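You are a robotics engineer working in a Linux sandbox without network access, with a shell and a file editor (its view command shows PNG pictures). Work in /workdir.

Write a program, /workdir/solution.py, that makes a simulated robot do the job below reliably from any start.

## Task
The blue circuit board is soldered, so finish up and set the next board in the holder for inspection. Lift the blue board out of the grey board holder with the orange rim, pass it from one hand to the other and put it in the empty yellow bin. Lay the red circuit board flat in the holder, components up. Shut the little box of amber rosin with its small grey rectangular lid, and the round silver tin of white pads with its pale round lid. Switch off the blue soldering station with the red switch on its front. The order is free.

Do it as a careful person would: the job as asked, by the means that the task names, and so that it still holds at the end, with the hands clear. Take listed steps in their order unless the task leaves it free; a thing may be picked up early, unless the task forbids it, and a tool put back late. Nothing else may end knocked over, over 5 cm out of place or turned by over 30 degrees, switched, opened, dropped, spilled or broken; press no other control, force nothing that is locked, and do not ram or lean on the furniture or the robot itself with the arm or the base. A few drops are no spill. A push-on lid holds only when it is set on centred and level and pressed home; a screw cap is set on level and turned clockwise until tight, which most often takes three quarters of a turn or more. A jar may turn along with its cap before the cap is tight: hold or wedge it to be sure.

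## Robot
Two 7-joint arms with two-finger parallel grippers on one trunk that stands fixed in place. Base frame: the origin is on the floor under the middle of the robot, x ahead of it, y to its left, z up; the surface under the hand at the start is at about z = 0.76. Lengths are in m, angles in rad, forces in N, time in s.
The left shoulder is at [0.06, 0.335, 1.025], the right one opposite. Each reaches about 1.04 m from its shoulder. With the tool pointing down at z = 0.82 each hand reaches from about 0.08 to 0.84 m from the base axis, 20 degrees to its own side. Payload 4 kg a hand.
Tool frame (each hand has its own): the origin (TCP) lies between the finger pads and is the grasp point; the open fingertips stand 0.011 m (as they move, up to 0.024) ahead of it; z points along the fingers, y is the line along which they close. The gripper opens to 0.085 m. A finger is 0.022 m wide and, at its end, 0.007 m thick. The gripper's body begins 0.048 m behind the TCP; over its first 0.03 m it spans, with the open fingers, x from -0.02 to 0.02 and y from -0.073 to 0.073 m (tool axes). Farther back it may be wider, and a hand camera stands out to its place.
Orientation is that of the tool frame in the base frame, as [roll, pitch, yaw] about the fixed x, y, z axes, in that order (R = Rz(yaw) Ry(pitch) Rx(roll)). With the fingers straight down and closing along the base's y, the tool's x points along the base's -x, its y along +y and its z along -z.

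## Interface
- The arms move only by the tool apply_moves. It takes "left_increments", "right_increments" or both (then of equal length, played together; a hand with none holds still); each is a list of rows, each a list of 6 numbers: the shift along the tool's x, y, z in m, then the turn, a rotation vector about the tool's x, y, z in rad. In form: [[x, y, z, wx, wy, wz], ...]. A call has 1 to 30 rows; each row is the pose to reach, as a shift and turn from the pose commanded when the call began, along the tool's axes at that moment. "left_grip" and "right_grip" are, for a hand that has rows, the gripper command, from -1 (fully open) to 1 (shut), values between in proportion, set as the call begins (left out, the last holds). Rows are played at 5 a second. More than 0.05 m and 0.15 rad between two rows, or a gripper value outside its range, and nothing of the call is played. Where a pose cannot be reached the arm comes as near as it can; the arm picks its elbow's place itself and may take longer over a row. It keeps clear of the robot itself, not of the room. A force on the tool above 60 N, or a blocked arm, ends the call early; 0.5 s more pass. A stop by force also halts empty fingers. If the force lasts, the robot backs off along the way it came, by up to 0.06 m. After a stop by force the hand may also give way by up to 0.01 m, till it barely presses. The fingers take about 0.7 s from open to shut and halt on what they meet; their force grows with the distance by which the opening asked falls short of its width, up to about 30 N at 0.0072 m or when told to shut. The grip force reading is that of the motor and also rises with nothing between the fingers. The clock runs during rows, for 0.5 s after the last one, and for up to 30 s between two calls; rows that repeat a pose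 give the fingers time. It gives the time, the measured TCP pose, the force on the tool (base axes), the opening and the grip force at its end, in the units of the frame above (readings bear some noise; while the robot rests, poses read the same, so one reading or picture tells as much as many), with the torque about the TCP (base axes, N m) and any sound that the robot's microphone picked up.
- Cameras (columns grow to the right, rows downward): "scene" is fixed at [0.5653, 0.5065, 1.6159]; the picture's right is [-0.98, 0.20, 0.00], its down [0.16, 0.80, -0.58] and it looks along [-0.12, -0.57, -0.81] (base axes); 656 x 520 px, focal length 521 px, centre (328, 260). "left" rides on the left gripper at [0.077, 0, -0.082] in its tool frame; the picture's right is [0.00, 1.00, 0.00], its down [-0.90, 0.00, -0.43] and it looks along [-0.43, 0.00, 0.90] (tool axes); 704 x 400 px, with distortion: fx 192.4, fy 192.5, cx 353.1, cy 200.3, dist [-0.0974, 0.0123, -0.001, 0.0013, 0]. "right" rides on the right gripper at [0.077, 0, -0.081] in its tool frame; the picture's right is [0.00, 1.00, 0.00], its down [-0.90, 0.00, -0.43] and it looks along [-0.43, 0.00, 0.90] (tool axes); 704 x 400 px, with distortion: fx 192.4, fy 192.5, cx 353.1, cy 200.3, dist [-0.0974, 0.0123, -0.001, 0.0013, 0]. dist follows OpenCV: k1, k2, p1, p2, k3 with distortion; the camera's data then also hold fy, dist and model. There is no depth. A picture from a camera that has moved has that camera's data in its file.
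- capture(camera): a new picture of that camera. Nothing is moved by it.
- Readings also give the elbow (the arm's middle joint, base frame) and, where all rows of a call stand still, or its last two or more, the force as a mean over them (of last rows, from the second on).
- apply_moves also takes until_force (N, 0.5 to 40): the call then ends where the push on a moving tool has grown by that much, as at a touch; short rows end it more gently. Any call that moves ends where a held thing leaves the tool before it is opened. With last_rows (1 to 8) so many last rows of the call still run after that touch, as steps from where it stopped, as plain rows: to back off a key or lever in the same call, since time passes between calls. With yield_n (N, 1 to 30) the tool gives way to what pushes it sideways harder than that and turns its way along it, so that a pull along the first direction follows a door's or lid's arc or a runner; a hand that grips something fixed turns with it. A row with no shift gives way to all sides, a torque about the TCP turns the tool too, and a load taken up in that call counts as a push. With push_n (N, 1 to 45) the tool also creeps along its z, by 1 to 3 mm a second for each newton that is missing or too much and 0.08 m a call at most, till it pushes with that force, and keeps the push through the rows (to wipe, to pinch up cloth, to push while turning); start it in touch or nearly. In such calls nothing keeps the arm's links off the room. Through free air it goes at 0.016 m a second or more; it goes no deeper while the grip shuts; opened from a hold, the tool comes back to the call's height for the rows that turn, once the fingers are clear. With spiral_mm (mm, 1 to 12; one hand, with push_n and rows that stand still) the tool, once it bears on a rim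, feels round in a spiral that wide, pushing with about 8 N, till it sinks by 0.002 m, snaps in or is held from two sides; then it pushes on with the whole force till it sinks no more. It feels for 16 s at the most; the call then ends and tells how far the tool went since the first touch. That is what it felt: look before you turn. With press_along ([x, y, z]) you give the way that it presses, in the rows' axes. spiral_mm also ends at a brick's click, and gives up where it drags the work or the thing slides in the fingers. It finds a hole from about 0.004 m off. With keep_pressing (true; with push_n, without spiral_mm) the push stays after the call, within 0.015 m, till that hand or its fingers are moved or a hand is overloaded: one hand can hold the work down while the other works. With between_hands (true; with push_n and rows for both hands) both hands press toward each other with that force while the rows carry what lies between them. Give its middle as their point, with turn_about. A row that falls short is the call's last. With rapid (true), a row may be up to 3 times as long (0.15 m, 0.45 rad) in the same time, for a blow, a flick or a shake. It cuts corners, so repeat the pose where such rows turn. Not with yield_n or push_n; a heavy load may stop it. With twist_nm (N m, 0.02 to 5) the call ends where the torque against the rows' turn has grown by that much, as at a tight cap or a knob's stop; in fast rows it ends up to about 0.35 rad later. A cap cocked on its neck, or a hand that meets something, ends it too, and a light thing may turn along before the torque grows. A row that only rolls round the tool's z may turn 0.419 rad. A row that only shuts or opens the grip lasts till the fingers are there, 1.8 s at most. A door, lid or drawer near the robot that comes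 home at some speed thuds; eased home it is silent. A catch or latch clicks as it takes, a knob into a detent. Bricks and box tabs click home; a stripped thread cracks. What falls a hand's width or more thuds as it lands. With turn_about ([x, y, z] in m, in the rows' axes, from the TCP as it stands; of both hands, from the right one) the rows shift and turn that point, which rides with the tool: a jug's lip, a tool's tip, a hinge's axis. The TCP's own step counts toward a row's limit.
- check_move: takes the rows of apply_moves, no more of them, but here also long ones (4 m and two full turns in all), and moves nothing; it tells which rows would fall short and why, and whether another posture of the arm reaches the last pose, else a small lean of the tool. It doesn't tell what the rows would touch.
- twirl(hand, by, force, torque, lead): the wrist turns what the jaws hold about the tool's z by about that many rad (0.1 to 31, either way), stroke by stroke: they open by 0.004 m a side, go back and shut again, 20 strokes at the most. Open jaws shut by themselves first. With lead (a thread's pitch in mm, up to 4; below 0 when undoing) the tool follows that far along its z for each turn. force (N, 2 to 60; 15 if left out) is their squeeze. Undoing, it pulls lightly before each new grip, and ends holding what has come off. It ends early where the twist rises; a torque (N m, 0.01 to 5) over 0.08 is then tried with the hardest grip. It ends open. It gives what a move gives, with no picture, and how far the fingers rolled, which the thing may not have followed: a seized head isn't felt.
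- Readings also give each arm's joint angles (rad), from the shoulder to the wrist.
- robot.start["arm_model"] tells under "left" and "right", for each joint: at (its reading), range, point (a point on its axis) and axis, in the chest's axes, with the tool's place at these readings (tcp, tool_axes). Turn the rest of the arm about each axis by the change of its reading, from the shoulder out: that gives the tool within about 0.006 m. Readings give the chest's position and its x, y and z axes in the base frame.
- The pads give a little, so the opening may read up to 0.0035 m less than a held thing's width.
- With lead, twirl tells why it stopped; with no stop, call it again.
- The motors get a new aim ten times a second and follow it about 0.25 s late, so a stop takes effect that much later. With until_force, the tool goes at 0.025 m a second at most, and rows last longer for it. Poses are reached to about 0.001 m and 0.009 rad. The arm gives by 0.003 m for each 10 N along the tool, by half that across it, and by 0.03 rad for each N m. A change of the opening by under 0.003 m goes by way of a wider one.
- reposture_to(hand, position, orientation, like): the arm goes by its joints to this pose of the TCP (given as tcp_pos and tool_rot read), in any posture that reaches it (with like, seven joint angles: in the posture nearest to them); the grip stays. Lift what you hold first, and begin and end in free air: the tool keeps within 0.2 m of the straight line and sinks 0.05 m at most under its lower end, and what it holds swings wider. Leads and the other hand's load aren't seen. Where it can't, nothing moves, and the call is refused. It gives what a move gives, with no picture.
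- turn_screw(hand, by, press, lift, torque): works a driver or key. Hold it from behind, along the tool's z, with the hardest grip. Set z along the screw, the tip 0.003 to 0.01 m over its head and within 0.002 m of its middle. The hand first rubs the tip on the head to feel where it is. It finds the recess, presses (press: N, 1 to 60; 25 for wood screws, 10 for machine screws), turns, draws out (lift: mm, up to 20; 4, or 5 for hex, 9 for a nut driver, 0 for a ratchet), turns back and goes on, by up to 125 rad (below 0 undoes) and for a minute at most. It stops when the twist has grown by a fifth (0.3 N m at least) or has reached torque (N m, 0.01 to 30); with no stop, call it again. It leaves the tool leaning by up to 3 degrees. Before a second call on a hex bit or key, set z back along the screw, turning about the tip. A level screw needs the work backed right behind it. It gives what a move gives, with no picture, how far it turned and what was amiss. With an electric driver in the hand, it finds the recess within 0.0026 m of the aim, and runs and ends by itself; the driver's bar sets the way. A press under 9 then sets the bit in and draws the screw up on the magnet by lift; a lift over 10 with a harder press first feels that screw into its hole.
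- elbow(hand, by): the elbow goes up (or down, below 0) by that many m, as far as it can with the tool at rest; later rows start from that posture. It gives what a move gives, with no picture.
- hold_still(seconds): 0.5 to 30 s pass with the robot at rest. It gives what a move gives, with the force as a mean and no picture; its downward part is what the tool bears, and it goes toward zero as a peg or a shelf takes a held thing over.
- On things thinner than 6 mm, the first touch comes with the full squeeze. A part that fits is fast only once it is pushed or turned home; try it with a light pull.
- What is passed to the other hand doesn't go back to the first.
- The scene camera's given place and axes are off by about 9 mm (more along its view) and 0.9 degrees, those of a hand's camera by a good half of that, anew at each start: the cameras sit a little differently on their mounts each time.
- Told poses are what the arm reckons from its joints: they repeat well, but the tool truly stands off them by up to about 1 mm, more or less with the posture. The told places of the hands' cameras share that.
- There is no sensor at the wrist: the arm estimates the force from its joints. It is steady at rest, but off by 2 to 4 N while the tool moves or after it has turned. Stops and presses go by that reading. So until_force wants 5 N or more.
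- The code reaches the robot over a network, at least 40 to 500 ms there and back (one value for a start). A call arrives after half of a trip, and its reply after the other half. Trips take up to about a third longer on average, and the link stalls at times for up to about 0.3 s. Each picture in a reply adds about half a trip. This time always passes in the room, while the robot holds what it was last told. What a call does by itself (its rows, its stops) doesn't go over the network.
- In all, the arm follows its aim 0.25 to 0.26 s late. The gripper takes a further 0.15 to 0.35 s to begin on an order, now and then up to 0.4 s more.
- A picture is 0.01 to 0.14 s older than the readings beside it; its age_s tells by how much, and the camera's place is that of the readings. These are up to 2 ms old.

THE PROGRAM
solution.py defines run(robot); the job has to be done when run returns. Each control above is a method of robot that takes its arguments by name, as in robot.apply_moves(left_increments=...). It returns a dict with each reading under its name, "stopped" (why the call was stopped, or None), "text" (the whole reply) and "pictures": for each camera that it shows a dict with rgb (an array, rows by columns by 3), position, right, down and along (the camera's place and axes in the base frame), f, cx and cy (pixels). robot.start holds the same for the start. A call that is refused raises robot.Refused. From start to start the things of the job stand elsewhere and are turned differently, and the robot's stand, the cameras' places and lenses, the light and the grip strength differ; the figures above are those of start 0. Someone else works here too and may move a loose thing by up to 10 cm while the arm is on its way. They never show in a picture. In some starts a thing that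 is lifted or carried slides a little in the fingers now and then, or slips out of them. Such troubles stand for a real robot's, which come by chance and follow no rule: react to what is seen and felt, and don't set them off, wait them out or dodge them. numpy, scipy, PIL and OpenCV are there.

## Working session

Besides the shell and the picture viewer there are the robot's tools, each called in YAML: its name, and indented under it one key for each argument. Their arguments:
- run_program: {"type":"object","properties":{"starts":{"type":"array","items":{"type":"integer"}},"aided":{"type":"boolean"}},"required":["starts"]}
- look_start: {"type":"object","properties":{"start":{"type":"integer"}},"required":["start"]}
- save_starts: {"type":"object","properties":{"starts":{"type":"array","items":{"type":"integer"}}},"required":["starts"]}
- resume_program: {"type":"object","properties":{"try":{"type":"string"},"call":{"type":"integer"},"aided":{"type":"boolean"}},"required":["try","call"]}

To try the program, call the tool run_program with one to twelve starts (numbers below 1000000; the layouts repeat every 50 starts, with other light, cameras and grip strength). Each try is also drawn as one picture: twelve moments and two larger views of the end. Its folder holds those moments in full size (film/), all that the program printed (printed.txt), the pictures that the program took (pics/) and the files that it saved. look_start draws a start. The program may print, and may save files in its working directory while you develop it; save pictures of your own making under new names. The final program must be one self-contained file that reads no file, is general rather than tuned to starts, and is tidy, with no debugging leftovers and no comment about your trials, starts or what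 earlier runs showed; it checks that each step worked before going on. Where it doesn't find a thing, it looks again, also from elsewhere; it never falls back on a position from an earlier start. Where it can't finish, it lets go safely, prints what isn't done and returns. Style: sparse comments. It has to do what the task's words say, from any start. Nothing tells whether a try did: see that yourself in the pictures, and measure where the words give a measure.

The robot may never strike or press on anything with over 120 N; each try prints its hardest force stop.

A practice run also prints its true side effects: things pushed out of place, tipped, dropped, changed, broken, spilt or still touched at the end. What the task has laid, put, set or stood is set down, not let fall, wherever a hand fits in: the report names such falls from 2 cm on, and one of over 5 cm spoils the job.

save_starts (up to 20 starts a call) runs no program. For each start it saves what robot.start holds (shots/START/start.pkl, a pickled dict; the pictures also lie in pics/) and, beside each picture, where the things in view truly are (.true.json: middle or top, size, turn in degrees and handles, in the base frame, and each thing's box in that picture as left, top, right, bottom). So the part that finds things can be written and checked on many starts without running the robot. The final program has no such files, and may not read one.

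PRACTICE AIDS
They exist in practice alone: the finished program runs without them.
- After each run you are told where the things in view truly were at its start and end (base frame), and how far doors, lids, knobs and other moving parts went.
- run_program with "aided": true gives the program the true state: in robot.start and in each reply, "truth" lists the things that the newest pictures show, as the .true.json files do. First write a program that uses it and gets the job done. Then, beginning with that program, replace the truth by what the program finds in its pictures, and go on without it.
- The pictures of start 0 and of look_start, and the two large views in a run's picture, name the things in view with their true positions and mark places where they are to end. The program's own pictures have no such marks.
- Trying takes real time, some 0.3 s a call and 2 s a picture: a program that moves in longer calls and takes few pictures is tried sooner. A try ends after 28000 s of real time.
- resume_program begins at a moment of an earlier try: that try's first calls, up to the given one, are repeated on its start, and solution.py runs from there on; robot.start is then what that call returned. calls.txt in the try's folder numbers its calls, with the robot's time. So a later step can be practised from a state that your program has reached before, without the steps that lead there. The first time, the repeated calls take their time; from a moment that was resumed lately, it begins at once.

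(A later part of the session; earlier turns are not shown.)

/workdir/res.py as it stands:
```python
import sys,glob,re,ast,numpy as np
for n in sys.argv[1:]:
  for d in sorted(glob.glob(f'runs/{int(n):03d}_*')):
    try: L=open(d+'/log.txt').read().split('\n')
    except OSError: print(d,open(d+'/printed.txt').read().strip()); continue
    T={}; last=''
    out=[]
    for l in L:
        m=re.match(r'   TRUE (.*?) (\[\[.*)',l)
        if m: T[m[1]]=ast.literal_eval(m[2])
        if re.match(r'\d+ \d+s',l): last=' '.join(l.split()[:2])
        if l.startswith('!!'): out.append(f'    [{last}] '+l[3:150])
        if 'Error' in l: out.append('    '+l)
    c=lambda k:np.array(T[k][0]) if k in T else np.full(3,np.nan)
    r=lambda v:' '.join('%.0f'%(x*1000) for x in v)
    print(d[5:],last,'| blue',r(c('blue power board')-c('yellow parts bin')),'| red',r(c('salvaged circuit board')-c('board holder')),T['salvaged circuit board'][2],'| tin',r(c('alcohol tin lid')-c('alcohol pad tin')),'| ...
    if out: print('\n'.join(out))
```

run_program:
  starts: [21,9]
  aided: true

```text
start 21: the program ran to its end; ended at 925 s after 415 calls; force stops 0; side effects: rosin box was pushed out of place; picture: runs/025_start21/film.png
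truly, at the start (base frame, m): blue power board middle [0.53, 0.12, 0.779], turned -90.0 degrees; yellow parts bin middle [0.279, 0.343, 0.79], turned 59.0 degrees; salvaged circuit board middle [0.399, -0.013, 0.765], turned 70.0 degrees; board holder bed top [0.53, 0.12, 0.774], turned -90.0 degrees; rosin box middle [0.84, -0.307, 0.766], turned -26.0 degrees; alcohol pad tin middle [0.265, -0.023, 0.771], turned 54.0 degrees; soldering station switch middle [0.693, 0.134, 0.803], turned to 12.0 degrees (shut -12.0, open 12.0); soldering iron middle [0.656, 0.29, 0.803], turned -90.0 degrees; rechargeable cell middle [0.528, 0.331, 0.767], turned -113.0 degrees; iron cord middle [0.57, 0.245, 0.771]; rechargeable cell middle [0.516, 0.364, 0.767], turned -82.0 degrees; card reader middle [0.476, -0.14, 0.764], turned 77.0 degrees; drive caddy middle [0.416, -0.244, 0.785], turned -96.0 degrees; laptop fan wheel middle [0.299, -0.204, 0.785], turned to 0.0 degrees (shut 0.0, open 360.0); board holder middle [0.53, 0.12, 0.77], turned -90.0 degrees; brass wool middle [0.64, 0.363, 0.779], slid to -0.0 (shut 0.0, open 0.011)
truly, at the end (base frame, m): blue power board middle [0.53, 0.12, 0.779], turned -90.0 degrees; yellow parts bin middle [0.279, 0.343, 0.79], turned 59.0 degrees; salvaged circuit board middle [0.399, -0.013, 0.765], turned 70.0 degrees; board holder bed top [0.53, 0.12, 0.774], turned -90.0 degrees; rosin box middle [0.65, -0.027, 0.766], turned 0.0 degrees; alcohol pad tin middle [0.265, -0.023, 0.771], turned 54.0 degrees; soldering station switch middle [0.693, 0.134, 0.803], turned to 12.0 degrees (shut -12.0, open 12.0); laptop middle [0.333, -0.334, 0.78], turned -96.0 degrees; mouse main button middle [0.492, -0.449, 0.779], slid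 to -0.0 (shut 0.0, open 0.001); memory module middle [0.304, -0.341, 0.786], turned -96.0 degrees; memory module middle [0.294, -0.34, 0.782], turned -96.0 degrees; computer mouse middle [0.499, -0.478, 0.774], turned -102.0 degrees; mouse menu button middle [0.517, -0.454, 0.779], slid to -0.0 (shut 0.0, open 0.001); laptop lid middle [0.334, -0.334, 0.764], turned to -0.0 degrees (shut 0.0, open 130.0); blue memory bundle middle [0.506, -0.589, 0.785], turned -114.0 degrees; hard drive middle [0.518, 0.446, 0.764], turned -11.0 degrees
truly, parts that move: soldering station switch turns from -12 (shut) to 12 (open) degrees: 12 at the start, 12 to 12 on the way, 12 at the end; laptop fan wheel turns from 0 (shut) to 360 (open) degrees: 0 at the start, 0 to 0 on the way, 0 at the end; brass wool slides from 0 (shut) to 11 (open) mm: -0 at the start, -0 to -0 on the way, -0 at the end; battery lock slider slides from 0 (shut) to 3 (open) mm: 0 at the start, 0 to 0 on the way, 0 at the end; laptop lid turns from 0 (shut) to 130 (open) degrees: -0 at the start, -0 to -0 on the way, -0 at the end; mouse main button slides from 0 (shut) to 1 (open) mm: -0 at the start, -0 to -0 on the way, -0 at the end; mouse wheel turns from 0 (shut) to 360 (open) degrees: 0 at the start, 0 to 0 on the way, 0 at the end; mouse menu button slides from 0 (shut) to 1 (open) mm: -0 at the start, -0 to -0 on the way, -0 at the end

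start 9: the program ran to its end; ended at 1013 s after 476 calls; force stops 0; side effects: rosin box was pushed out of place; screwdriver was pushed out of place; picture: runs/025_start9/film.png
truly, at the start (base frame, m): blue power board middle [0.53, 0.12, 0.779], turned -90.0 degrees; yellow parts bin middle [0.34, 0.255, 0.79], turned 98.0 degrees; salvaged circuit board middle [0.392, 0.002, 0.765], turned -30.0 degrees; board holder bed top [0.53, 0.12, 0.774], turned -90.0 degrees; rosin box middle [0.847, -0.298, 0.766], turned -97.0 degrees; alcohol pad tin middle [0.385, 0.093, 0.771], turned -75.0 degrees; soldering station switch middle [0.693, 0.134, 0.803], turned to 12.0 degrees (shut -12.0, open 12.0); rechargeable cell middle [0.528, 0.331, 0.767], turned -113.0 degrees; soldering iron middle [0.656, 0.29, 0.803], turned -90.0 degrees; rechargeable cell middle [0.516, 0.364, 0.767], turned -82.0 degrees; iron cord middle [0.57, 0.245, 0.771]; drive caddy middle [0.417, -0.244, 0.785], turned -96.0 degrees; laptop fan wheel middle [0.299, -0.204, 0.785], turned to 0.0 degrees (shut 0.0, open 360.0); hard drive middle [0.518, 0.446, 0.764], turned -11.0 degrees; brass wool middle [0.64, 0.363, 0.779], slid to -0.0 (shut 0.0, open 0.011); card reader middle [0.476, -0.14, 0.764], turned 77.0 degrees
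truly, at the end (base frame, m): blue power board middle [0.53, 0.12, 0.779], turned -90.0 degrees; yellow parts bin middle [0.34, 0.255, 0.79], turned 98.0 degrees; salvaged circuit board middle [0.392, 0.002, 0.765], turned -30.0 degrees; board holder bed top [0.53, 0.12, 0.774], turned -90.0 degrees; rosin box middle [0.656, -0.032, 0.766], turned -4.0 degrees; alcohol pad tin middle [0.385, 0.093, 0.771], turned -75.0 degrees; soldering station switch middle [0.693, 0.134, 0.803], turned to 12.0 degrees (shut -12.0, open 12.0); solder reel middle [0.4, 0.514, 0.793], turned -90.0 degrees; laptop middle [0.333, -0.334, 0.78], turned -96.0 degrees; mouse main button middle [0.492, -0.449, 0.779], slid to -0.0 (shut 0.0, open 0.001); memory module middle [0.304, -0.341, 0.786], turned -96.0 degrees; pad minus key middle [0.349, 0.6, 0.778], slid to -0.0 (shut 0.0, open 0.003); memory module middle [0.294, -0.34, 0.782], turned -96.0 degrees; computer mouse middle [0.499, -0.478, 0.774], turned -102.0 degrees; pad plus key middle [0.32, 0.6, 0.778], slid to -0.0 (shut 0.0, open 0.003); mouse menu button middle [0.517, -0.454, 0.779], slid to -0.0 (shut 0.0, open 0.001)
truly, parts that move: soldering station switch turns from -12 (shut) to 12 (open) degrees: 12 at the start, 12 to 12 on the way, 12 at the end; laptop fan wheel turns from 0 (shut) to 360 (open) degrees: 0 at the start, 0 to 0 on the way, 0 at the end; brass wool slides from 0 (shut) to 11 (open) mm: -0 at the start, -0 to -0 on the way, -0 at the end; laptop lid turns from 0 (shut) to 130 (open) degrees: -0 at the start, -0 to -0 on the way, -0 at the end; mouse main button slides from 0 (shut) to 1 (open) mm: -0 at the start, -0 to -0 on the way, -0 at the end; mouse wheel turns from 0 (shut) to 360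 (open) degrees: 0 at the start, 0 to 0 on the way, 0 at the end; mouse menu button slides from 0 (shut) to 1 (open) mm: -0 at the start, -0 to -0 on the way, -0 at the end; pad minus key slides from 0 (shut) to 3 (open) mm: -0 at the start, -0 to -0 on the way, -0 at the end
```

```bash
cd /workdir && cat > ev.sh <<'E'
# ev.sh run: recognitions and setbacks after the survey
awk '{ if ($1 ~ /^[0-9]+$/) n=$1; if ($1=="##" || $1=="!!") print n, $0 }' runs/$1/log.txt | tail -n +13 | grep -v "rosin box NONE\|fit:pick\|slid" | sed -E -e 's/ +## / /' -e 's/tilt 0.0 //' -e 's/truetilt/tt/' -e 's/shares \[([0-9.]*).*/\1/' | cut -c1-130
E
python3 res.py 25; for s in 21 9; do sh ev.sh 025_start$s; echo; done
```

```text
025_start21 415 925s | blue 251 -223 -11 | red -131 -133 -5 0 | tin 5 143 -10 | rosin 0 0 9 | sw 12.0
    [267 626s] shut the rosin box: the fingers missed the rosin box
025_start9 476 1013s | blue 190 -135 -11 | red -138 -118 -5 0 | tin -115 27 -10 | rosin 0 0 9 | sw 12.0
    [117 244s] shut the rosin box: the ashtray is not where it was set down
    [186 405s] shut the rosin box: the right hand was stopped: stopped in row 17 (right hand): the held thing left the tool; the commanded pose is now the measure
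    [186 405s] shut the rosin box: there is no room to take the screwdriver
    [435 943s] shut the rosin box: the rosin box is no longer where it was
101 rec rosin box 839.5 -307.4 760.0 yaw 154.0 ERR -0.5 -0.4 0.5 yaw 0.0 tt 0 1.0
109 rec ashtray 667.0 -310.6 760.0 yaw 7.3  0.5
117 rec ashtray 671.8 -387.2 760.0 yaw -11.6  0.38
128 rec screwdriver 629.4 77.6 760.1 yaw 81.9 ERR -3.6 -32.4 0.1 yaw -0.1 tt 0 0.75
132 rec screwdriver 628.9 78.9 760.1 yaw 82.2 ERR -4.1 -31.1 0.1 yaw 0.2 tt 0 0.83
157 rec rosin box 851.1 -263.5 760.0 yaw 167.1 ERR 0.1 -0.5 0.5 yaw 0.1 tt 0 1.0
178 rec rosin box 850.1 -203.3 760.1 yaw 3.4 ERR 0.1 -0.3 0.6 yaw 0.4 tt 0 1.0
199 rec rosin box 845.0 -173.0 760.1 yaw 9.6 ERR -0.0 -0.0 0.6 yaw -0.4 tt 0 1.0
213 rec rosin box 798.7 -213.3 760.1 yaw 136.8 ERR 0.7 -0.3 0.6 yaw -1.2 tt 0 1.0
225 rec rosin box 777.4 -146.7 760.1 yaw 143.4 ERR 0.4 0.3 0.6 yaw 0.4 tt 0 1.0
237 rec rosin box 754.7 -165.1 760.1 yaw 127.4 ERR 0.7 -0.1 0.6 yaw 0.4 tt 0 1.0
256 rec rosin box 754.5 -164.4 760.0 yaw 126.4 ERR 0.5 0.6 0.5 yaw -0.6 tt 0 1.0
260 rec rosin box 754.3 -164.5 760.0 yaw 126.1 ERR 0.3 0.5 0.5 yaw -0.9 tt 0 1.0
267 !! shut the rosin box: the fingers missed the rosin box
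280 rec rosin box 758.9 -166.2 760.2 yaw 112.5 ERR -0.1 -0.2 0.7 yaw 0.5 tt 0 1.0
294 rec screwdriver 630.3 79.3 760.1 yaw 81.8 ERR -3.7 -31.7 0.1 yaw -0.2 tt 0 0.77
298 rec screwdriver 630.0 80.5 760.1 yaw 82.0 ERR -4.0 -30.5 0.1 yaw -0.0 tt 0 1.0
317 rec rosin box 720.8 -108.9 760.1 yaw 122.6 ERR -0.2 0.1 0.6 yaw -0.4 tt 0 1.0
336 rec rosin box 721.3 -108.2 760.0 yaw 122.8 ERR 0.3 0.8 0.5 yaw -0.2 tt 0 1.0
340 rec rosin box 719.9 -107.9 760.1 yaw 123.5 ERR -1.1 1.1 0.6 yaw 0.5 tt 0 0.86
364 rec rosin lid 540.4 -229.6 759.9 yaw 90.1 ERR 0.4 0.4 -0.1 yaw 0.1 tt 0 1.0
379 held rosin lid 623.8 -29.0 799.8 yaw 179.7 tilt 0.2 ERR -0.2 -0.0 -0.2 yaw 0.7 tt 0 0.94
379 fit:confirm rosin box 647.8 -27.4 759.5 yaw -180.0 tilt 0.1 ERR -0.2 0.7 0.0 yaw 0.0 tt 0 1.0
396 fit:shut rosin lid 650.1 -25.4 772.5 yaw 179.9 tilt 0.1 ERR 0.1 1.6 -0.5 yaw -0.1 tt 0 0.96
401 rec ashtray 671.5 -386.7 760.0 yaw -11.3  0.25
409 rec ashtray 670.9 -310.8 760.0 yaw -12.7  0.59

102 rec rosin box 847.9 -299.5 760.0 yaw 82.1 ERR 0.9 -1.5 0.5 yaw -0.9 tt 0 1.0
110 rec ashtray 667.7 -310.7 760.0 yaw -9.6  0.34
118 rec ashtray NONE [0.47, 0.34, 0.33, 0.44, 0.58]
118 !! shut the rosin box: the ashtray is not where it was set down
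131 rec rosin box 847.4 -299.5 760.0 yaw 83.2 ERR 0.4 -1.5 0.5 yaw 0.2 tt 0 1.0
144 rec screwdriver 631.0 83.6 760.1 yaw 82.2 ERR -2.0 -26.4 0.1 yaw 0.2 tt 0 0.75
148 rec screwdriver 629.6 79.2 760.1 yaw 81.8 ERR -3.4 -30.8 0.1 yaw -0.2 tt 0 0.75
173 rec rosin box 858.6 -260.9 760.0 yaw 74.3 ERR 0.6 0.1 0.5 yaw 0.3 tt 0 1.0
186 !! shut the rosin box: the right hand was stopped: stopped in row 17 (right hand): the held thing left the tool; the commanded
186 !! shut the rosin box: there is no room to take the screwdriver
221 rec screwdriver 693.7 -171.0 760.0 yaw -4.6 ERR -29.3 3.0 0.0 yaw -0.6 tt 120 0.89
229 rec screwdriver 693.2 -171.4 759.9 yaw -4.2 ERR -29.8 2.6 -0.1 yaw -0.2 tt 120 0.94
233 rec screwdriver 694.3 -172.0 759.9 yaw -4.4 ERR -28.7 2.0 -0.1 yaw -0.4 tt 120 0.75
268 rec rosin box 864.4 -191.3 760.0 yaw 86.5 ERR 0.4 -0.3 0.5 yaw 0.5 tt 0 1.0
281 rec screwdriver 631.2 76.6 760.1 yaw 82.4 ERR -2.8 -31.4 0.1 yaw 0.4 tt 120 0.75
285 rec screwdriver 630.5 77.8 760.1 yaw 82.7 ERR -3.5 -30.2 0.1 yaw 0.7 tt 120 0.84
310 rec rosin box 857.0 -218.0 760.0 yaw 77.1 ERR 1.0 0.0 0.5 yaw 0.1 tt 0 1.0
331 rec rosin box 846.1 -163.8 760.0 yaw 98.3 ERR 1.1 0.2 0.5 yaw 0.3 tt 0 1.0
345 rec rosin box 803.0 -203.2 760.0 yaw 130.3 ERR -0.0 0.8 0.5 yaw -2.7 tt 0 0.99
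359 rec rosin box 784.3 -136.2 760.0 yaw 109.3 ERR 0.3 0.8 0.5 yaw 1.3 tt 0 1.0
371 rec rosin box 750.0 -162.8 760.0 yaw 126.9 ERR 1.0 0.2 0.5 yaw -0.1 tt 0 1.0
393 rec rosin box 749.9 -163.3 760.0 yaw 127.2 ERR 0.9 -0.3 0.5 yaw 0.2 tt 0 1.0
397 rec rosin box 749.7 -163.2 760.0 yaw 126.0 ERR 0.7 -0.2 0.5 yaw -1.0 tt 0 1.0
421 rec rosin lid 540.5 -229.0 759.9 yaw 90.1 ERR 0.5 1.0 -0.1 yaw 0.1 tt 0 1.0
436 held rosin lid 621.0 -33.9 808.1 yaw 0.4 tilt 0.1 ERR 1.0 0.1 0.1 yaw -0.6 tt 0 0.81
436 fit:confirm rosin box 644.7 -32.8 767.6 yaw 176.1 tilt 0.2 ERR -9.3 1.2 8.1 yaw -0.9 tt 0 0.47
436 rec rosin box 654.8 -33.5 760.0 yaw 177.3 ERR 0.8 0.5 0.5 yaw 0.3 tt 0 1.0
436 !! shut the rosin box: the rosin box is no longer where it was
440 held rosin lid 629.9 -32.0 800.6 yaw -2.6 tilt 0.2 ERR 0.9 0.0 -0.4 yaw -0.6 tt 0 0.91
440 fit:confirm rosin box 654.7 -33.4 759.9 yaw 177.4 ERR 0.7 0.6 0.4 yaw 0.4 tt 0 1.0
457 fit:shut rosin lid 656.8 -31.1 773.0 yaw 177.7 ERR 0.8 0.9 -0.0 yaw 0.7 tt 0 0.89
462 rec ashtray 673.0 -386.1 760.0 yaw -10.1  0.25
470 rec ashtray 671.0 -309.2 760.0 yaw -10.5  0.25
```

```bash
cd /workdir && ls && wc -l src/*.py && cat mk.sh && cat src/a_geometry.py src/b_hand.py
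```

```text
dev
ed.py
ev.sh
lg.sh
mk.sh
mont.py
pic.py
pics
pr.sh
rel.py
res.py
runs
shots
solution.py
src
start0
summ.py
v
   84 src/a_geometry.py
  186 src/b_hand.py
  107 src/c_camera.py
  211 src/d_things.py
  259 src/e_bench.py
  247 src/f_fetch.py
  294 src/g_job.py
 1388 total
cd /workdir; if [ "$1" = final ]; then cat src/[a-z]_*.py > solution.py; else cat src/[a-z]_*.py dev/log.py dev/wrap.py $1 > solution.py; fi; python3 -c "import solution"
"""Finish up at the soldering bench: swap the boards, shut both containers, switch the station off.

Poses are 4x4 frames in the base frame. A thing's frame lies in the middle of its underside.
"""
import functools
import itertools

import cv2
import numpy as np
from scipy import ndimage
from scipy.optimize import least_squares
from scipy.spatial.transform import Rotation

TABLE = 0.76
PI = np.pi
FLIP = np.diag([-1.0, 1.0, -1.0, 1.0])
norm, inv = np.linalg.norm, np.linalg.inv


class Setback(Exception):
    """A step did not go as planned; it may be tried again after a new look."""


# ---------------------------------------------------------------- geometry

def shift(x=0.0, y=0.0, z=0.0):
    frame = np.eye(4)
    frame[:3, 3] = x, y, z
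    return frame


def turn(x=0.0, y=0.0, z=0.0):
    frame = np.eye(4)
    frame[:3, :3] = cv2.Rodrigues(np.array([x, y, z], float))[0]
    return frame


def nudge(six):
    return shift(*six[:3]) @ turn(*six[3:])


def six_of(frame):
    return np.r_[frame[:3, 3], Rotation.from_matrix(frame[:3, :3]).as_rotvec()]


def at(frame, points=(0.0, 0.0, 0.0)):
    return np.asarray(points) @ frame[:3, :3].T + frame[:3, 3]


def wrap(angle):
    return (angle + PI) % (2 * PI) - PI


def bearing(vector):
    return np.arctan2(vector[1], vector[0])


def yaw_of(frame):
    return bearing(frame[:, 0])


def tilt_of(frame):
    return np.arccos(np.clip(frame[2, 2], -1, 1))


def down(position, yaw, tilt=0.0, roll=0.0):
    """Fingers down, the camera behind them as seen along yaw; tilt > 0 lowers the camera."""
    return shift(*position) @ turn(z=yaw) @ turn(x=roll) @ turn(y=-tilt) @ FLIP


def at_height(frame, z):
    return shift(z=z - frame[2, 3]) @ frame


def backed(frame, distance):
    """A leaning tool's pose, drawn back level."""
    return shift(*at(turn(z=bearing(frame[:, 2])), (-distance, 0, 0))) @ frame


def tip(width):
    """How far the fingertips stand ahead of the TCP at this opening."""
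    return 0.0111 + 0.955 * (np.sqrt(0.0571 ** 2 - (width / 2 - 0.0049) ** 2) - 0.043)


# ---------------------------------------------------------------- arms

def finger_points(width, side):
    """Cross-sections of one finger in the tool frame, from its tip to its knuckle."""
    knuckle = 0.063 - 0.38 * width
    levels = [(0.011, 0.007, tip(width)), (0.011, 0.013, tip(width) - 0.02), (0.0135, 0.027, tip(width) - 0.045),
              (0.02, knuckle, -0.05), (0.02, knuckle, -0.07)]
    return np.array([[(x, side * (width / 2 + y), z) for x in (-half, half) for y in (0, thick)]
                     for half, thick, z in levels])


@functools.lru_cache(64)
def hand_points(width):
    """Points on the whole hand in the tool frame: fingers, wrist, camera and its mount."""
    fingers = [np.linspace(a, b, 4).reshape(-1, 3) for side in (-1, 1)
               for levels in [finger_points(width, side)] for a, b in zip(levels, levels[1:])]
    wrist = [(0.046 * np.cos(a), 0.046 * np.sin(a), -z) for a in np.arange(12) * PI / 6 for z in np.arange(0.08, 0.36, 0.025)]
    blocks = [(x, side * y, -z) for side in (-1, 0, 1) for x, y, z in
              [(-0.055, 0.016, 0.075), (-0.055, 0.016, 0.115), (0.062, 0.015, 0.086), (0.089, 0.015, 0.074),
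               (0.097, 0.015, 0.088), (0.105, 0.015, 0.104), (0.085, 0.046, 0.135), (0.085, 0.046, 0.165)]]
    return np.vstack([*fingers, wrist, blocks])


class Chain:
    """Kinematics of one arm."""

    def __init__(self, model, chest):
        self.home = np.array(model["at"])
        self.low = np.array(model["range"])[:, 0] + 0.15
        self.high = np.array(model["range"])[:, 1] - (0.15, 0.15, 0.15, 0.05, 0.15, 0.15, 0.15)
        self.points = at(chest, model["point"])
        self.axes = np.array(model["axis"]) @ chest[:3, :3].T
        self.tool = chest @ shift(*model["tcp"])
        self.tool[:3, :3] = Rotation.from_matrix(chest[:3, :3] @ np.array(model["tool_axes"]).T).as_matrix()
        self.shoulder = self.points[1]

    def forward(self, angles):
        moved, points, axes = np.eye(4), [], []
        for point, axis, angle in zip(self.points, self.axes, angles - self.home):
            points.append(at(moved, point))
            axes.append(moved[:3, :3] @ axis)
            moved = moved @ turn(*axis * angle)
            moved[:3, 3] += points[-1] - at(moved, point)
        return moved @ self.tool, np.array(points), np.array(axes)

    def heading(self, frame):
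        return bearing(at(frame, (0, 0, -0.31)) - self.shoulder)

    def split(self, frame):
        """A tool pose as position, lean and yaw, the yaw unwound as the last joint's range asks."""
        x, y, z, w = Rotation.from_matrix((frame @ FLIP)[:3, :3]).as_quat()
        heading = self.heading(frame)
        yaw = heading + (2 * np.arctan2(z, w) - heading) % (2 * PI)
        return np.r_[at(frame), six_of(frame @ FLIP @ turn(z=-yaw))[3:5], yaw]

    def solve(self, frame):
        """Joint angles with the elbow up and the forearm untwisted, or None if the pose is out of easy reach."""
        heading, side = self.heading(frame), self.axes[0, 2]
        roll = (self.split(frame)[5] - heading - PI) * self.axes[6, 2]
        angles = np.array([heading * side, 0.7, 0.0, 1.2, 0.0, 1.0, roll])
        for _ in range(40):
            tool, points, axes = self.forward(angles)
            miss = np.r_[at(frame) - at(tool), 0.3 * six_of(frame @ inv(tool))[3:]]
            if norm(miss) < 2e-4:
                return angles
            jacobian = np.vstack([np.cross(axes, at(tool) - points).T, 0.3 * axes.T])
            jacobian[:, 4] = 0
            step = jacobian.T @ np.linalg.solve(jacobian @ jacobian.T + 1e-4 * np.eye(6), miss)
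            angles = np.clip(angles + step / max(1, abs(step).max() / 0.4), self.low, self.high)
        return None


class Hand:
    def __init__(self, robot, side, readings):
        self.robot, self.side, self.readings = robot, side, readings
        chest = shift(*readings["chest position"])
        chest[:3, :3] = np.array(readings["chest axes"]).T
        self.chain = Chain(readings["arm_model"][side], chest)
        self.aim = self.pose
        self.mount = np.zeros(6)
        self.heard = []
        self.survey = []
        self.load = self.held = self.held_width = None

    @property
    def pose(self):
        frame = shift(*self.readings[self.side + "_tcp_pos"])
        frame[:3, :3] = Rotation.from_euler("xyz", self.readings[self.side + "_tool_rot"]).as_matrix()
        return frame

    @property
    def width(self):
        return self.readings[self.side + "_width"]

    @property
    def angles(self):
        return np.array(self.readings[self.side + "_joint angles"])

    @property
    def load_points(self):
        return at(self.held, self.load.hull) if self.load else np.zeros((0, 3))

    def call(self, control, **arguments):
        try:
            reply = getattr(self.robot, control)(**arguments)
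        except self.robot.Refused as refusal:
            raise Setback(f"{control} was refused: {refusal}") from refusal
        self.readings.update(reply)
        self.heard += [line for line in reply["text"].splitlines() if line.startswith("heard")]
        return reply

    def play(self, frames, opening=None, **options):
        """Run through the poses, one a row. Returns why the robot stopped early, or None."""
        if opening is not None:
            options[self.side + "_grip"] = float(np.clip(1 - 2 * opening / 0.085, -1, 1))
        for first in range(0, len(frames), 30):
            part = frames[first:first + 30]
            options[self.side + "_increments"] = [six_of(inv(self.aim) @ frame).tolist() for frame in part]
            stopped = self.call("apply_moves", **options)["stopped"]
            self.aim = part[-1] if not stopped and self.is_at(part[-1], 0.002) else self.pose
            if stopped or self.aim is not part[-1]:
                return stopped
        return None

    def is_at(self, frame, within):
        miss = six_of(inv(frame) @ self.pose)
        return norm(miss[:3]) < within and norm(miss[3:]) < 12 * within

    def line(self, goal, step, swing=0.13, begin=None):
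        begin, end = self.chain.split(self.aim if begin is None else begin), self.chain.split(goal)
        wound = self.chain.heading(self.aim) + PI + self.angles[6] * self.chain.axes[6, 2]
        begin[5] = wound + wrap(begin[5] - wound)
        rows = int(max(norm((end - begin)[:3]) / step, norm((end - begin)[3:]) / swing)) + 1
        return [shift(*p[:3]) @ turn(*p[3:5]) @ turn(z=p[5]) @ FLIP for p in np.linspace(begin, end, rows + 1)[1:]]

    def move(self, goal, step=0.03, opening=None, swing=0.13):
        stopped = self.play(self.line(goal, step, swing) + [goal], opening)
        if not stopped and not self.is_at(goal, 0.002):
            stopped = self.play(self.line(goal, step) + [goal])
        if stopped or not self.is_at(goal, 0.004):
            raise Setback(f"the {self.side} hand did not arrive ({stopped or 'out of reach'})")

    def settle(self, goal):
        """Move there, then cancel what the joints' friction leaves over by coming down anew."""
        self.move(goal, 0.015)
        for _ in range(2):
            miss = (at(goal, (0, 0, 0.02)) - at(self.pose, (0, 0, 0.02)))[:2]
            if norm(miss) > 0.0005:
                self.play([shift(*miss, z) @ self.aim for z in (0.008, 0.008, 0.004, 0, 0)])

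    def feel(self, goal, force=5, step=0.002):
        """Move slowly toward the goal; true if something was touched on the way."""
        return self.play(self.line(goal, step, 0.03), until_force=force) is not None

    def grip(self, opening):
        self.play([self.aim] * 3, opening)
        return self.width

    def press(self, force):
        self.play([self.aim] * 8, push_n=force)

    def reposture(self, goal, stray):
        """Go by the joints to the usual posture, unless the tool would stray too far from the line."""
        angles = self.chain.solve(goal)
        if angles is None or norm(at(self.chain.forward((angles + self.angles) / 2)[0] - (goal + self.pose) / 2)) > stray:
            return False
        try:
            stopped = self.call("reposture_to", hand=self.side, position=at(goal).tolist(), like=angles.tolist(),
                                orientation=Rotation.from_matrix(goal[:3, :3]).as_euler("xyz").tolist())["stopped"]
        except Setback:
            return False
        self.aim = self.pose if stopped else goal
        if stopped:
            raise Setback(f"the {self.side} hand was stopped: {stopped}")
        return True

    def swing(self, goal):
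        """A long move through free air, in stretches that keep the posture from drifting."""
        for frame in self.line(goal, 0.13, 0.45):
            if not self.reposture(frame, 0.02):
                self.move(frame)

    def reaches(self, *frames):
        return all(self.chain.solve(frame) is not None for frame in frames)
```

```bash
cd /workdir && cat src/c_camera.py
```

```text
# ---------------------------------------------------------------- cameras

class View:
    """One picture of a hand's camera."""

    def __init__(self, hand, picture):
        self.hand, self.tool, self.width = hand, hand.pose, hand.width
        self.told = shift(*picture["position"])
        self.told[:3, :3] = Rotation.from_matrix(np.array([picture[k] for k in ("right", "down", "along")]).T).as_matrix()
        self.lens = np.array([[picture["f"], 0, picture["cx"]], [0, picture["fy"], picture["cy"]], [0, 0, 1]])
        self.distortion = np.array(picture["dist"], float)
        rgb = np.asarray(picture["rgb"], np.float32)
        cast = np.median((rgb / (rgb.mean(2, keepdims=True) + 1e-3))[:240:4, ::4], (0, 1))
        self.rgb = rgb / np.clip(cast, 0.8, 1.2)
        self.take_mount()

    def take_mount(self):
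        self.frame = self.told @ nudge(self.hand.mount)
        self.open = np.zeros(self.rgb.shape[:2], np.float32)
        self.open[3:int(self.project(at(self.tool, (0.02, 0, -0.048)))[1]), 3:-3] = 1
        for side in (-1, 1):
            levels = finger_points(self.width, side)
            for pair in zip(levels, levels[1:]):
                self.hide(at(self.tool, np.vstack(pair)))

    def hide(self, points):
        hull = cv2.convexHull(np.round(self.project(points)).astype(np.int32))
        cv2.fillConvexPoly(self.open, hull, 0)
        cv2.polylines(self.open, [hull], True, 0, 5)

    def project(self, points):
        x, y, z = np.moveaxis(at(inv(self.frame), points), -1, 0)
        z = np.maximum(z, np.hypot(x, y) / 3.2 + 1e-9)
        x, y = x / z, y / z
        k1, k2, p1, p2, k3 = self.distortion
        r = x * x + y * y
        gain = 1 + r * (k1 + r * (k2 + r * k3))
        bent = np.stack([x * gain + 2 * p1 * x * y + p2 * (r + 2 * x * x),
                         y * gain + 2 * p2 * x * y + p1 * (r + 2 * y * y)], -1)
        return bent * np.diag(self.lens)[:2] + self.lens[:2, 2]

    def detail(self, points):
        sight = points - at(self.frame)
        return (abs(sight[..., 2]) + 0.01) / norm(sight, axis=-1) ** 3

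    def rays(self, pixels):
        """Unit rays in the camera's frame."""
        flat = cv2.undistortPointsIter(np.array(pixels, float).reshape(-1, 1, 2), self.lens, self.distortion,
                                       None, None, (3, 60, 1e-9)).reshape(-1, 2)
        rays = np.c_[flat, np.ones(len(flat))]
        return rays / norm(rays, axis=1, keepdims=True)


def sample(image, pixels):
    return cv2.remap(image, pixels.astype(np.float32), None, cv2.INTER_LINEAR)


def grid(plane, half, cell):
    x, y = (np.arange(-round(h / cell), round(h / cell) + 1) * cell for h in np.broadcast_to(half, 2))
    return at(plane, np.stack(np.broadcast_arrays(x[:, None], y, 0.0), -1))


def fuse(views, points, feature):
    """A feature of the colours at these points, as a mean in which near and square-on views count most."""
    total = weights = 0
    for view in views:
        pixels = view.project(points)
        weight = sample(view.open, pixels) * view.detail(points) ** 1.5
        total, weights = total + feature(sample(view.rgb, pixels)) * weight, weights + weight
    return (total / np.where(weights > 0, weights, np.nan)).astype(np.float32)


def calibrate(views):
    """How the camera truly sits on its mount, from bench features seen in several views."""
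    sift, features, pairs = cv2.SIFT_create(contrastThreshold=0.02), [], []
    for view in views:
        eye = view.frame
        cell = (eye[2, 3] - TABLE) / 250
        points = grid(shift(*at(eye, (0, 0, 200 * cell))[:2], TABLE + 0.005), 350 * cell, cell)
        pixels = view.project(points)
        top = np.clip(sample(view.rgb.mean(2), pixels), 0, 255).astype(np.uint8)
        keys, codes = sift.detectAndCompute(top, sample(cv2.erode(view.open, np.ones((25, 25))), pixels).astype(np.uint8))
        if len(keys) > 10:
            places = points[0, 0] + np.array([(key.pt[1] - 0.25, key.pt[0] - 0.25, 0) for key in keys]) * cell
            features.append((view.told, places, view.rays(view.project(places)), codes))
    for index, (eye, places, rays, codes) in enumerate(features):
        for eye2, places2, rays2, codes2 in features[:index]:
            same = np.array([(a.queryIdx, a.trainIdx) for a, b in cv2.BFMatcher().knnMatch(codes, codes2, k=2)
                             if a.distance < 0.7 * b.distance and norm(places[a.queryIdx] - places2[a.trainIdx]) < 0.03])
            if len(same) > 5 and norm(at(eye) - at(eye2)) > 0.03:
                pairs.append((eye, rays[same[:, 0]], eye2, rays2[same[:, 1]]))

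    def misses(mount):
        out = [mount[:3] * 60, mount[3:] * 30]
        for eye, rays, eye2, rays2 in pairs:
            eye, eye2 = eye @ nudge(mount), eye2 @ nudge(mount)
            a, b, base = rays @ eye[:3, :3].T, rays2 @ eye2[:3, :3].T, at(eye2) - at(eye)
            out.append(200 * np.cross(a, b) @ base / np.hypot(norm(np.cross(base, a), axis=1), norm(np.cross(base, b), axis=1)))
        return np.concatenate(out)

    rough = least_squares(misses, np.zeros(6), loss="soft_l1", x_scale=0.01)
    fine = least_squares(misses, rough.x, loss="cauchy", f_scale=0.3, x_scale=0.01)
    if (abs(fine.fun) < 0.6).sum() < 100:
        raise Setback("the camera's mount could not be measured")
    return fine.x
```

```bash
cd /workdir && cat src/d_things.py
```

```text
# ---------------------------------------------------------------- things

class Thing:
    """A rectangle or disc of one colour, `top` above the thing's underside.

    hue is (degrees, spread), or None for what is merely paler than the bench. Where the sides
    have that colour too, it reaches down to the height `skirt`. The thing counts as seen when
    the share `sure` of its outline matches; of each side, the middle share `straight` is used.
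    """

    def __init__(self, name, size, top, hue=None, skirt=None, body=None, sure=0.8, straight=(0.8, 0.8)):
        self.name, self.top, self.hue, self.sure, self.straight = name, top, hue, sure, straight
        self.round = np.isscalar(size)
        self.half = np.broadcast_to(size, 2) / 2
        self.skirt = top if skirt is None else skirt
        self.body = np.array(body or (*2 * self.half, top))
        self.hull = self.outline(32)[0] * 1.1

    def outline(self, count):
        """Points on the edge and their outward normals."""
        if self.round:
            angles = np.arange(count) * 2 * PI / count
            normals = np.c_[np.cos(angles), np.sin(angles), np.zeros(count)]
            return normals * self.half[0], normals
        along = np.tile(np.linspace(-1, 1, count // 4), 4)[:, None] * (*self.straight, 0)
        normals = np.repeat([(1.0, 0, 0), (0, 1, 0), (-1, 0, 0), (0, -1, 0)], count // 4, axis=0)
        return (normals + along * normals[:, [1, 0, 2]]) * (*self.half, 0), normals

    def strength(self, rgb):
        if self.hue is None:
            return rgb.min(-1)
        hue, saturation, value = cv2.split(cv2.cvtColor(rgb, cv2.COLOR_RGB2HSV))
        off = abs((hue - self.hue[0] + 180) % 360 - 180)
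        return np.clip(2.5 - 2 * off / self.hue[1], 0, 1) * saturation * value

    def strength_in_glare(self, rgb):
        return self.strength(rgb) + (0 if self.hue is None else np.maximum(rgb.min(-1) - 140, 0))

    def likeness(self, rgb):
        if self.hue is None:
            return 2.5 * np.log(self.strength(rgb) + 8)
        return np.clip((self.strength(rgb) / (rgb.max(-1) + 15) - 0.12) / 0.25, 0, 1)

    def distance(self, pose, points):
        local = at(inv(pose @ shift(z=self.body[2] / 2)), points)
        beyond = abs(local) - self.body / 2
        if self.round:
            beyond = np.stack([(norm(local[..., :2] / self.body[:2], axis=-1) - 0.5) * self.body[0], beyond[..., 2]], -1)
        return norm(np.maximum(beyond, 0), axis=-1) + np.minimum(beyond.max(-1), 0)


class Faceted(Thing):
    """A thing with faces in deep shade: its edge is where the colour ends, however dark."""

    def strength_in_glare(self, rgb):
        return 100 * self.strength(rgb) / (rgb.max(-1) + 30)


BLUE = Thing("blue board", (0.076, 0.046), 0.0016, (212, 22), sure=0.6)
RED = Thing("red board", (0.0693, 0.0525), 0.0016, (358, 18), sure=0.55)
HOLDER = Thing("board holder", (0.0922, 0.0617), 0.020, (27, 12), skirt=0.017, body=(0.11, 0.08, 0.026), sure=0.65)
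BIN = Thing("yellow bin", (0.18, 0.125), 0.06, (49, 13), skirt=0.0, sure=0.7)
TIN = Thing("tin", 0.0591, 0.022, body=(0.063, 0.063, 0.026), sure=0.6)
TIN_LID = Thing("tin lid", 0.0625, 0.003, sure=0.7)
ROSIN = Thing("rosin box", (0.031, 0.0139), 0.0125, (28, 18), body=(0.034, 0.017, 0.013))
ROSIN_LID = Thing("rosin lid", (0.0337, 0.0168), 0.004)
STATION = Thing("soldering station", (0.135, 0.112), 0.09, (208, 22), skirt=0.002, body=(0.17, 0.115, 0.095), sure=0.5)
SWITCH = Thing("red switch", (0.021, 0.0125), 0.004, (0, 20), sure=0.6)
MONITOR = Thing("monitor", (0.024, 0.452), 0.28)
FOOT = Thing("monitor's foot", 0.162, 0.009, body=(0.162, 0.214, 0.009))
NECK = Thing("monitor's neck", (0.024, 0.058), 0.19)
ASHTRAY = Thing("ashtray", 0.083, 0.094, sure=0.5)
CARTON = Thing("carton", (0.062, 0.048), 0.018, sure=0.6)
DRIVER = Faceted("screwdriver", (0.093, 0.0175), 0.0105, (9, 12), skirt=0.0055, body=(0.092, 0.018, 0.016),
                 sure=0.55, straight=(0.66, 0.25))
DRIVER_TIP = (0.102, 0.0, 0.008)
DRIVER.hull = np.array([(x, radius * np.cos(a), 0.008 + radius * np.sin(a)) for x in np.linspace(-0.042, 0.102, 13)
                        for radius in [np.interp(x, (0.033, 0.052), (0.009, 0.002))] for a in np.arange(6) * PI / 3])

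BED = 0.014
BIN_FLOOR = 0.004


def scan(views, thing, plane, half, count=5):
    """The likeliest poses of the thing on a plane, by how well its outline shows."""
    cell = max(0.0015, thing.half[0] / 20)
    picture = fuse(views, grid(plane @ shift(z=thing.top), half + thing.half[0] * 1.5, cell), thing.likeness)
    picture = cv2.GaussianBlur(picture, (0, 0), 0.7)
    points, normals = thing.outline(24)
    pad = int(norm(thing.half) / cell) + 3
    padded = np.pad(picture, pad, mode="edge")

    def seen_at(offsets):
        return [padded[i:i + picture.shape[0], j:j + picture.shape[1]]
                for i, j in np.round(offsets[:, :2] / cell).astype(int) + pad]

    best, yaws = np.full(picture.shape, -9.0), np.zeros(picture.shape)
    for yaw in [0.0] if thing.round else np.arange(0, PI, 1.75 * cell / thing.half[0]):
        inner, outer = (seen_at(at(turn(z=yaw), points + side * 1.5 * cell * normals)) for side in (-1, 1))
        steps = [cv2.patchNaNs(np.minimum(a - b, 1 + 0.05 * (a - b)), 0.15) for a, b in zip(inner, outer)]
        sides = np.array([sum(steps[k:k + 3]) / 3 for k in range(0, 24, 3)])
        score = 0.7 * sides.mean(0) + 0.3 * sides.min(0)
        yaws[score > best] = yaw
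        best = np.maximum(best, score)
    peaks = np.argwhere((best == ndimage.maximum_filter(best, 11)) & (best > 0.2))
    peaks = sorted(peaks, key=lambda peak: -best[tuple(peak)])[:count]
    return [plane @ shift(*(peak - np.array(picture.shape) // 2) * cell) @ turn(z=yaws[tuple(peak)]) for peak in peaks]


def find_edges(view, thing, pose, span):
    """Outline points in view, where their edge lies in the picture, its normal, and whether there is one."""
    points, normals = thing.outline(64)
    facing = ((at(inv(pose) @ view.frame) - points) * normals).sum(1) > 0
    points[:, 2] = np.where(facing, thing.skirt, thing.top)
    pixels = view.project(at(pose, points))
    along = view.project(at(pose, points + 1e-4 * np.cross((0, 0, 1), normals))) - pixels
    along /= norm(along, axis=1, keepdims=True) + 1e-12
    outward = along[:, ::-1] * (-1, 1)
    offsets = np.arange(-span - 2, span + 2.1, 0.25)
    line = pixels[:, None] + offsets[:, None] * outward[:, None]
    profile = thing.strength_in_glare(sum(sample(view.rgb, line + k * along[:, None]) for k in (-1, 0, 1)) / 3)
    fall = profile[:, :-8] - profile[:, 8:]
    level = profile[:, :-8] + profile[:, 8:] if thing.hue is None else profile.max(1, keepdims=True)
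    contrast = (fall / (level + 25))[:, 4:-4]
    window = contrast.argmax(1)[:, None] + np.arange(9)
    weights = np.take_along_axis(np.maximum(fall, 1e-3), window, 1) ** 2
    found = (weights * offsets[window + 4]).sum(1) / weights.sum(1)
    shown = sample(view.open, pixels[None])[0] > 0.99
    return points[shown], (pixels + found[:, None] * outward)[shown], outward[shown], contrast.max(1)[shown] > 0.05


LYING = (0.02, 0.02, 0.0003, 0.001, 0.001, 0.5)
ASKEW = (0.02, 0.02, 0.004, 0.1, 0.1, 0.5)


def fit(views, thing, guess, slack=LYING, held=False):
    """Refine a pose on the thing's edges. Returns it with the share of the outline that matches.

    A held thing's pose is in the tool frame. slack tells how far each of its six ways may give.
    """
    carriers = [view.tool if held else np.eye(4) for view in views]
    change = np.zeros(6)

    def misses(six):
        return np.concatenate([((view.project(at(carrier @ guess @ nudge(six), points)) - pixels) * normals).sum(1)
                               for view, carrier, (points, pixels, normals, _) in zip(views, carriers, edges)])

    for span in (max(3, 70 * thing.half[0]), 2.5, 1.5):
        edges = [find_edges(view, thing, carrier @ guess @ nudge(change), span) for view, carrier in zip(views, carriers)]
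        real = np.concatenate([edge[3] for edge in edges])
        change = least_squares(lambda six: np.r_[np.arctan(misses(six)[real] * 2 / span) * span / 2, six / slack],
                               change, x_scale=0.01, max_nfev=12).x
    matching = real & (abs(misses(change)) < max(0.9, 25 * thing.half[0]))
    return guess @ nudge(change), matching.sum() / max(len(matching), 32)


def best_views(views, pose, count=3):
    def worth(view):
        return view.detail(at(pose)) * sample(view.open, view.project(at(pose))[None, None])[0, 0]
    return sorted(views, key=worth)[-count:]


def search(views, thing, plane, half, slack=LYING):
    """The best pose of the thing within `half` of the plane's origin, with its matching share."""
    fits = [fit(best_views(views, guess), thing, guess, slack) for guess in scan(views, thing, plane, np.array(half))]
    ranked = [(share - 0.06 * rank, rank) for rank, (_, share) in enumerate(fits)]
    return fits[max(ranked)[1]] if fits else (None, 0.0)


def capacitor(board):
    return np.array([0.009 - board.half[0], board.half[1] - 0.008, 0.0])


def right_way_round(views, thing, pose):
    """An outline leaves a half turn open: a board's pale socket or the screwdriver's shaft settles it."""
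    def paleness(spot, half):
        return fuse(best_views(views, pose), grid(spot, half, 0.001), lambda rgb: np.log(rgb[..., 1] + 8))

    def mark(frame):
        if thing is not DRIVER:
            return np.nanmean(paleness(frame @ shift(*thing.half - 0.009, 0.005), 0.002))
        across = np.median(np.nan_to_num(paleness(frame @ shift(0.068, 0, 0.008), (0.018, 0.01)), nan=4.0), axis=0)
        return (across[4:-4] - np.maximum(across[:-8], across[8:])).max()
    return max((pose, pose @ turn(z=PI)), key=mark)


def find_monitor(views):
    """The monitor's pose from the lower edge of its lit screen, or None. Its y runs to the left end."""
    screen_height, border, best = TABLE + 0.08, 0.02, np.zeros((0, 3))
    for view in views:
        lit = cv2.morphologyEx((view.rgb.min(2) > 150).astype(np.uint8), cv2.MORPH_OPEN, np.ones((5, 5)))
        _, labels, stats, _ = cv2.connectedComponentsWithStats(lit)
        for label in np.flatnonzero(stats[:, cv2.CC_STAT_AREA] > 9000)[1:]:
            edge = cv2.findContours((labels == label).astype(np.uint8), cv2.RETR_EXTERNAL, cv2.CHAIN_APPROX_NONE)[0][0]
            rays = view.rays(edge) @ view.frame[:3, :3].T
            rays = rays[rays[:, 2] < -0.15]
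            points = at(view.frame) + rays * (screen_height - view.frame[2, 3]) / rays[:, 2:]
            for a, b in zip(points[::10], points[40::10]):
                across = np.cross(b - a, (0, 0, 1)) / (norm(b - a) + 1e-9)
                behind = (points - a) @ across * np.sign(across[0])
                if abs(across[0]) > 0.8 and (behind < -0.01).mean() < 0.05 and (abs(behind) < 0.003).sum() > len(best):
                    best = points[abs(behind) < 0.003]
    if len(best) < 80:
        return None
    yaw = -np.arctan(np.polyfit(best[:, 1], best[:, 0], 1)[0])
    line = shift(*best.mean(0)) @ turn(z=yaw)
    strip = fuse(views, grid(line @ shift(0, 0.25, 0.008), (0, 0.25), 0.001), lambda rgb: rgb.min(-1))[0]
    left_end = np.argmax(strip < strip[0] / 2) * 0.001 + border
    return line @ shift(MONITOR.half[0] - 0.0035, left_end - MONITOR.half[1], -0.03)
```

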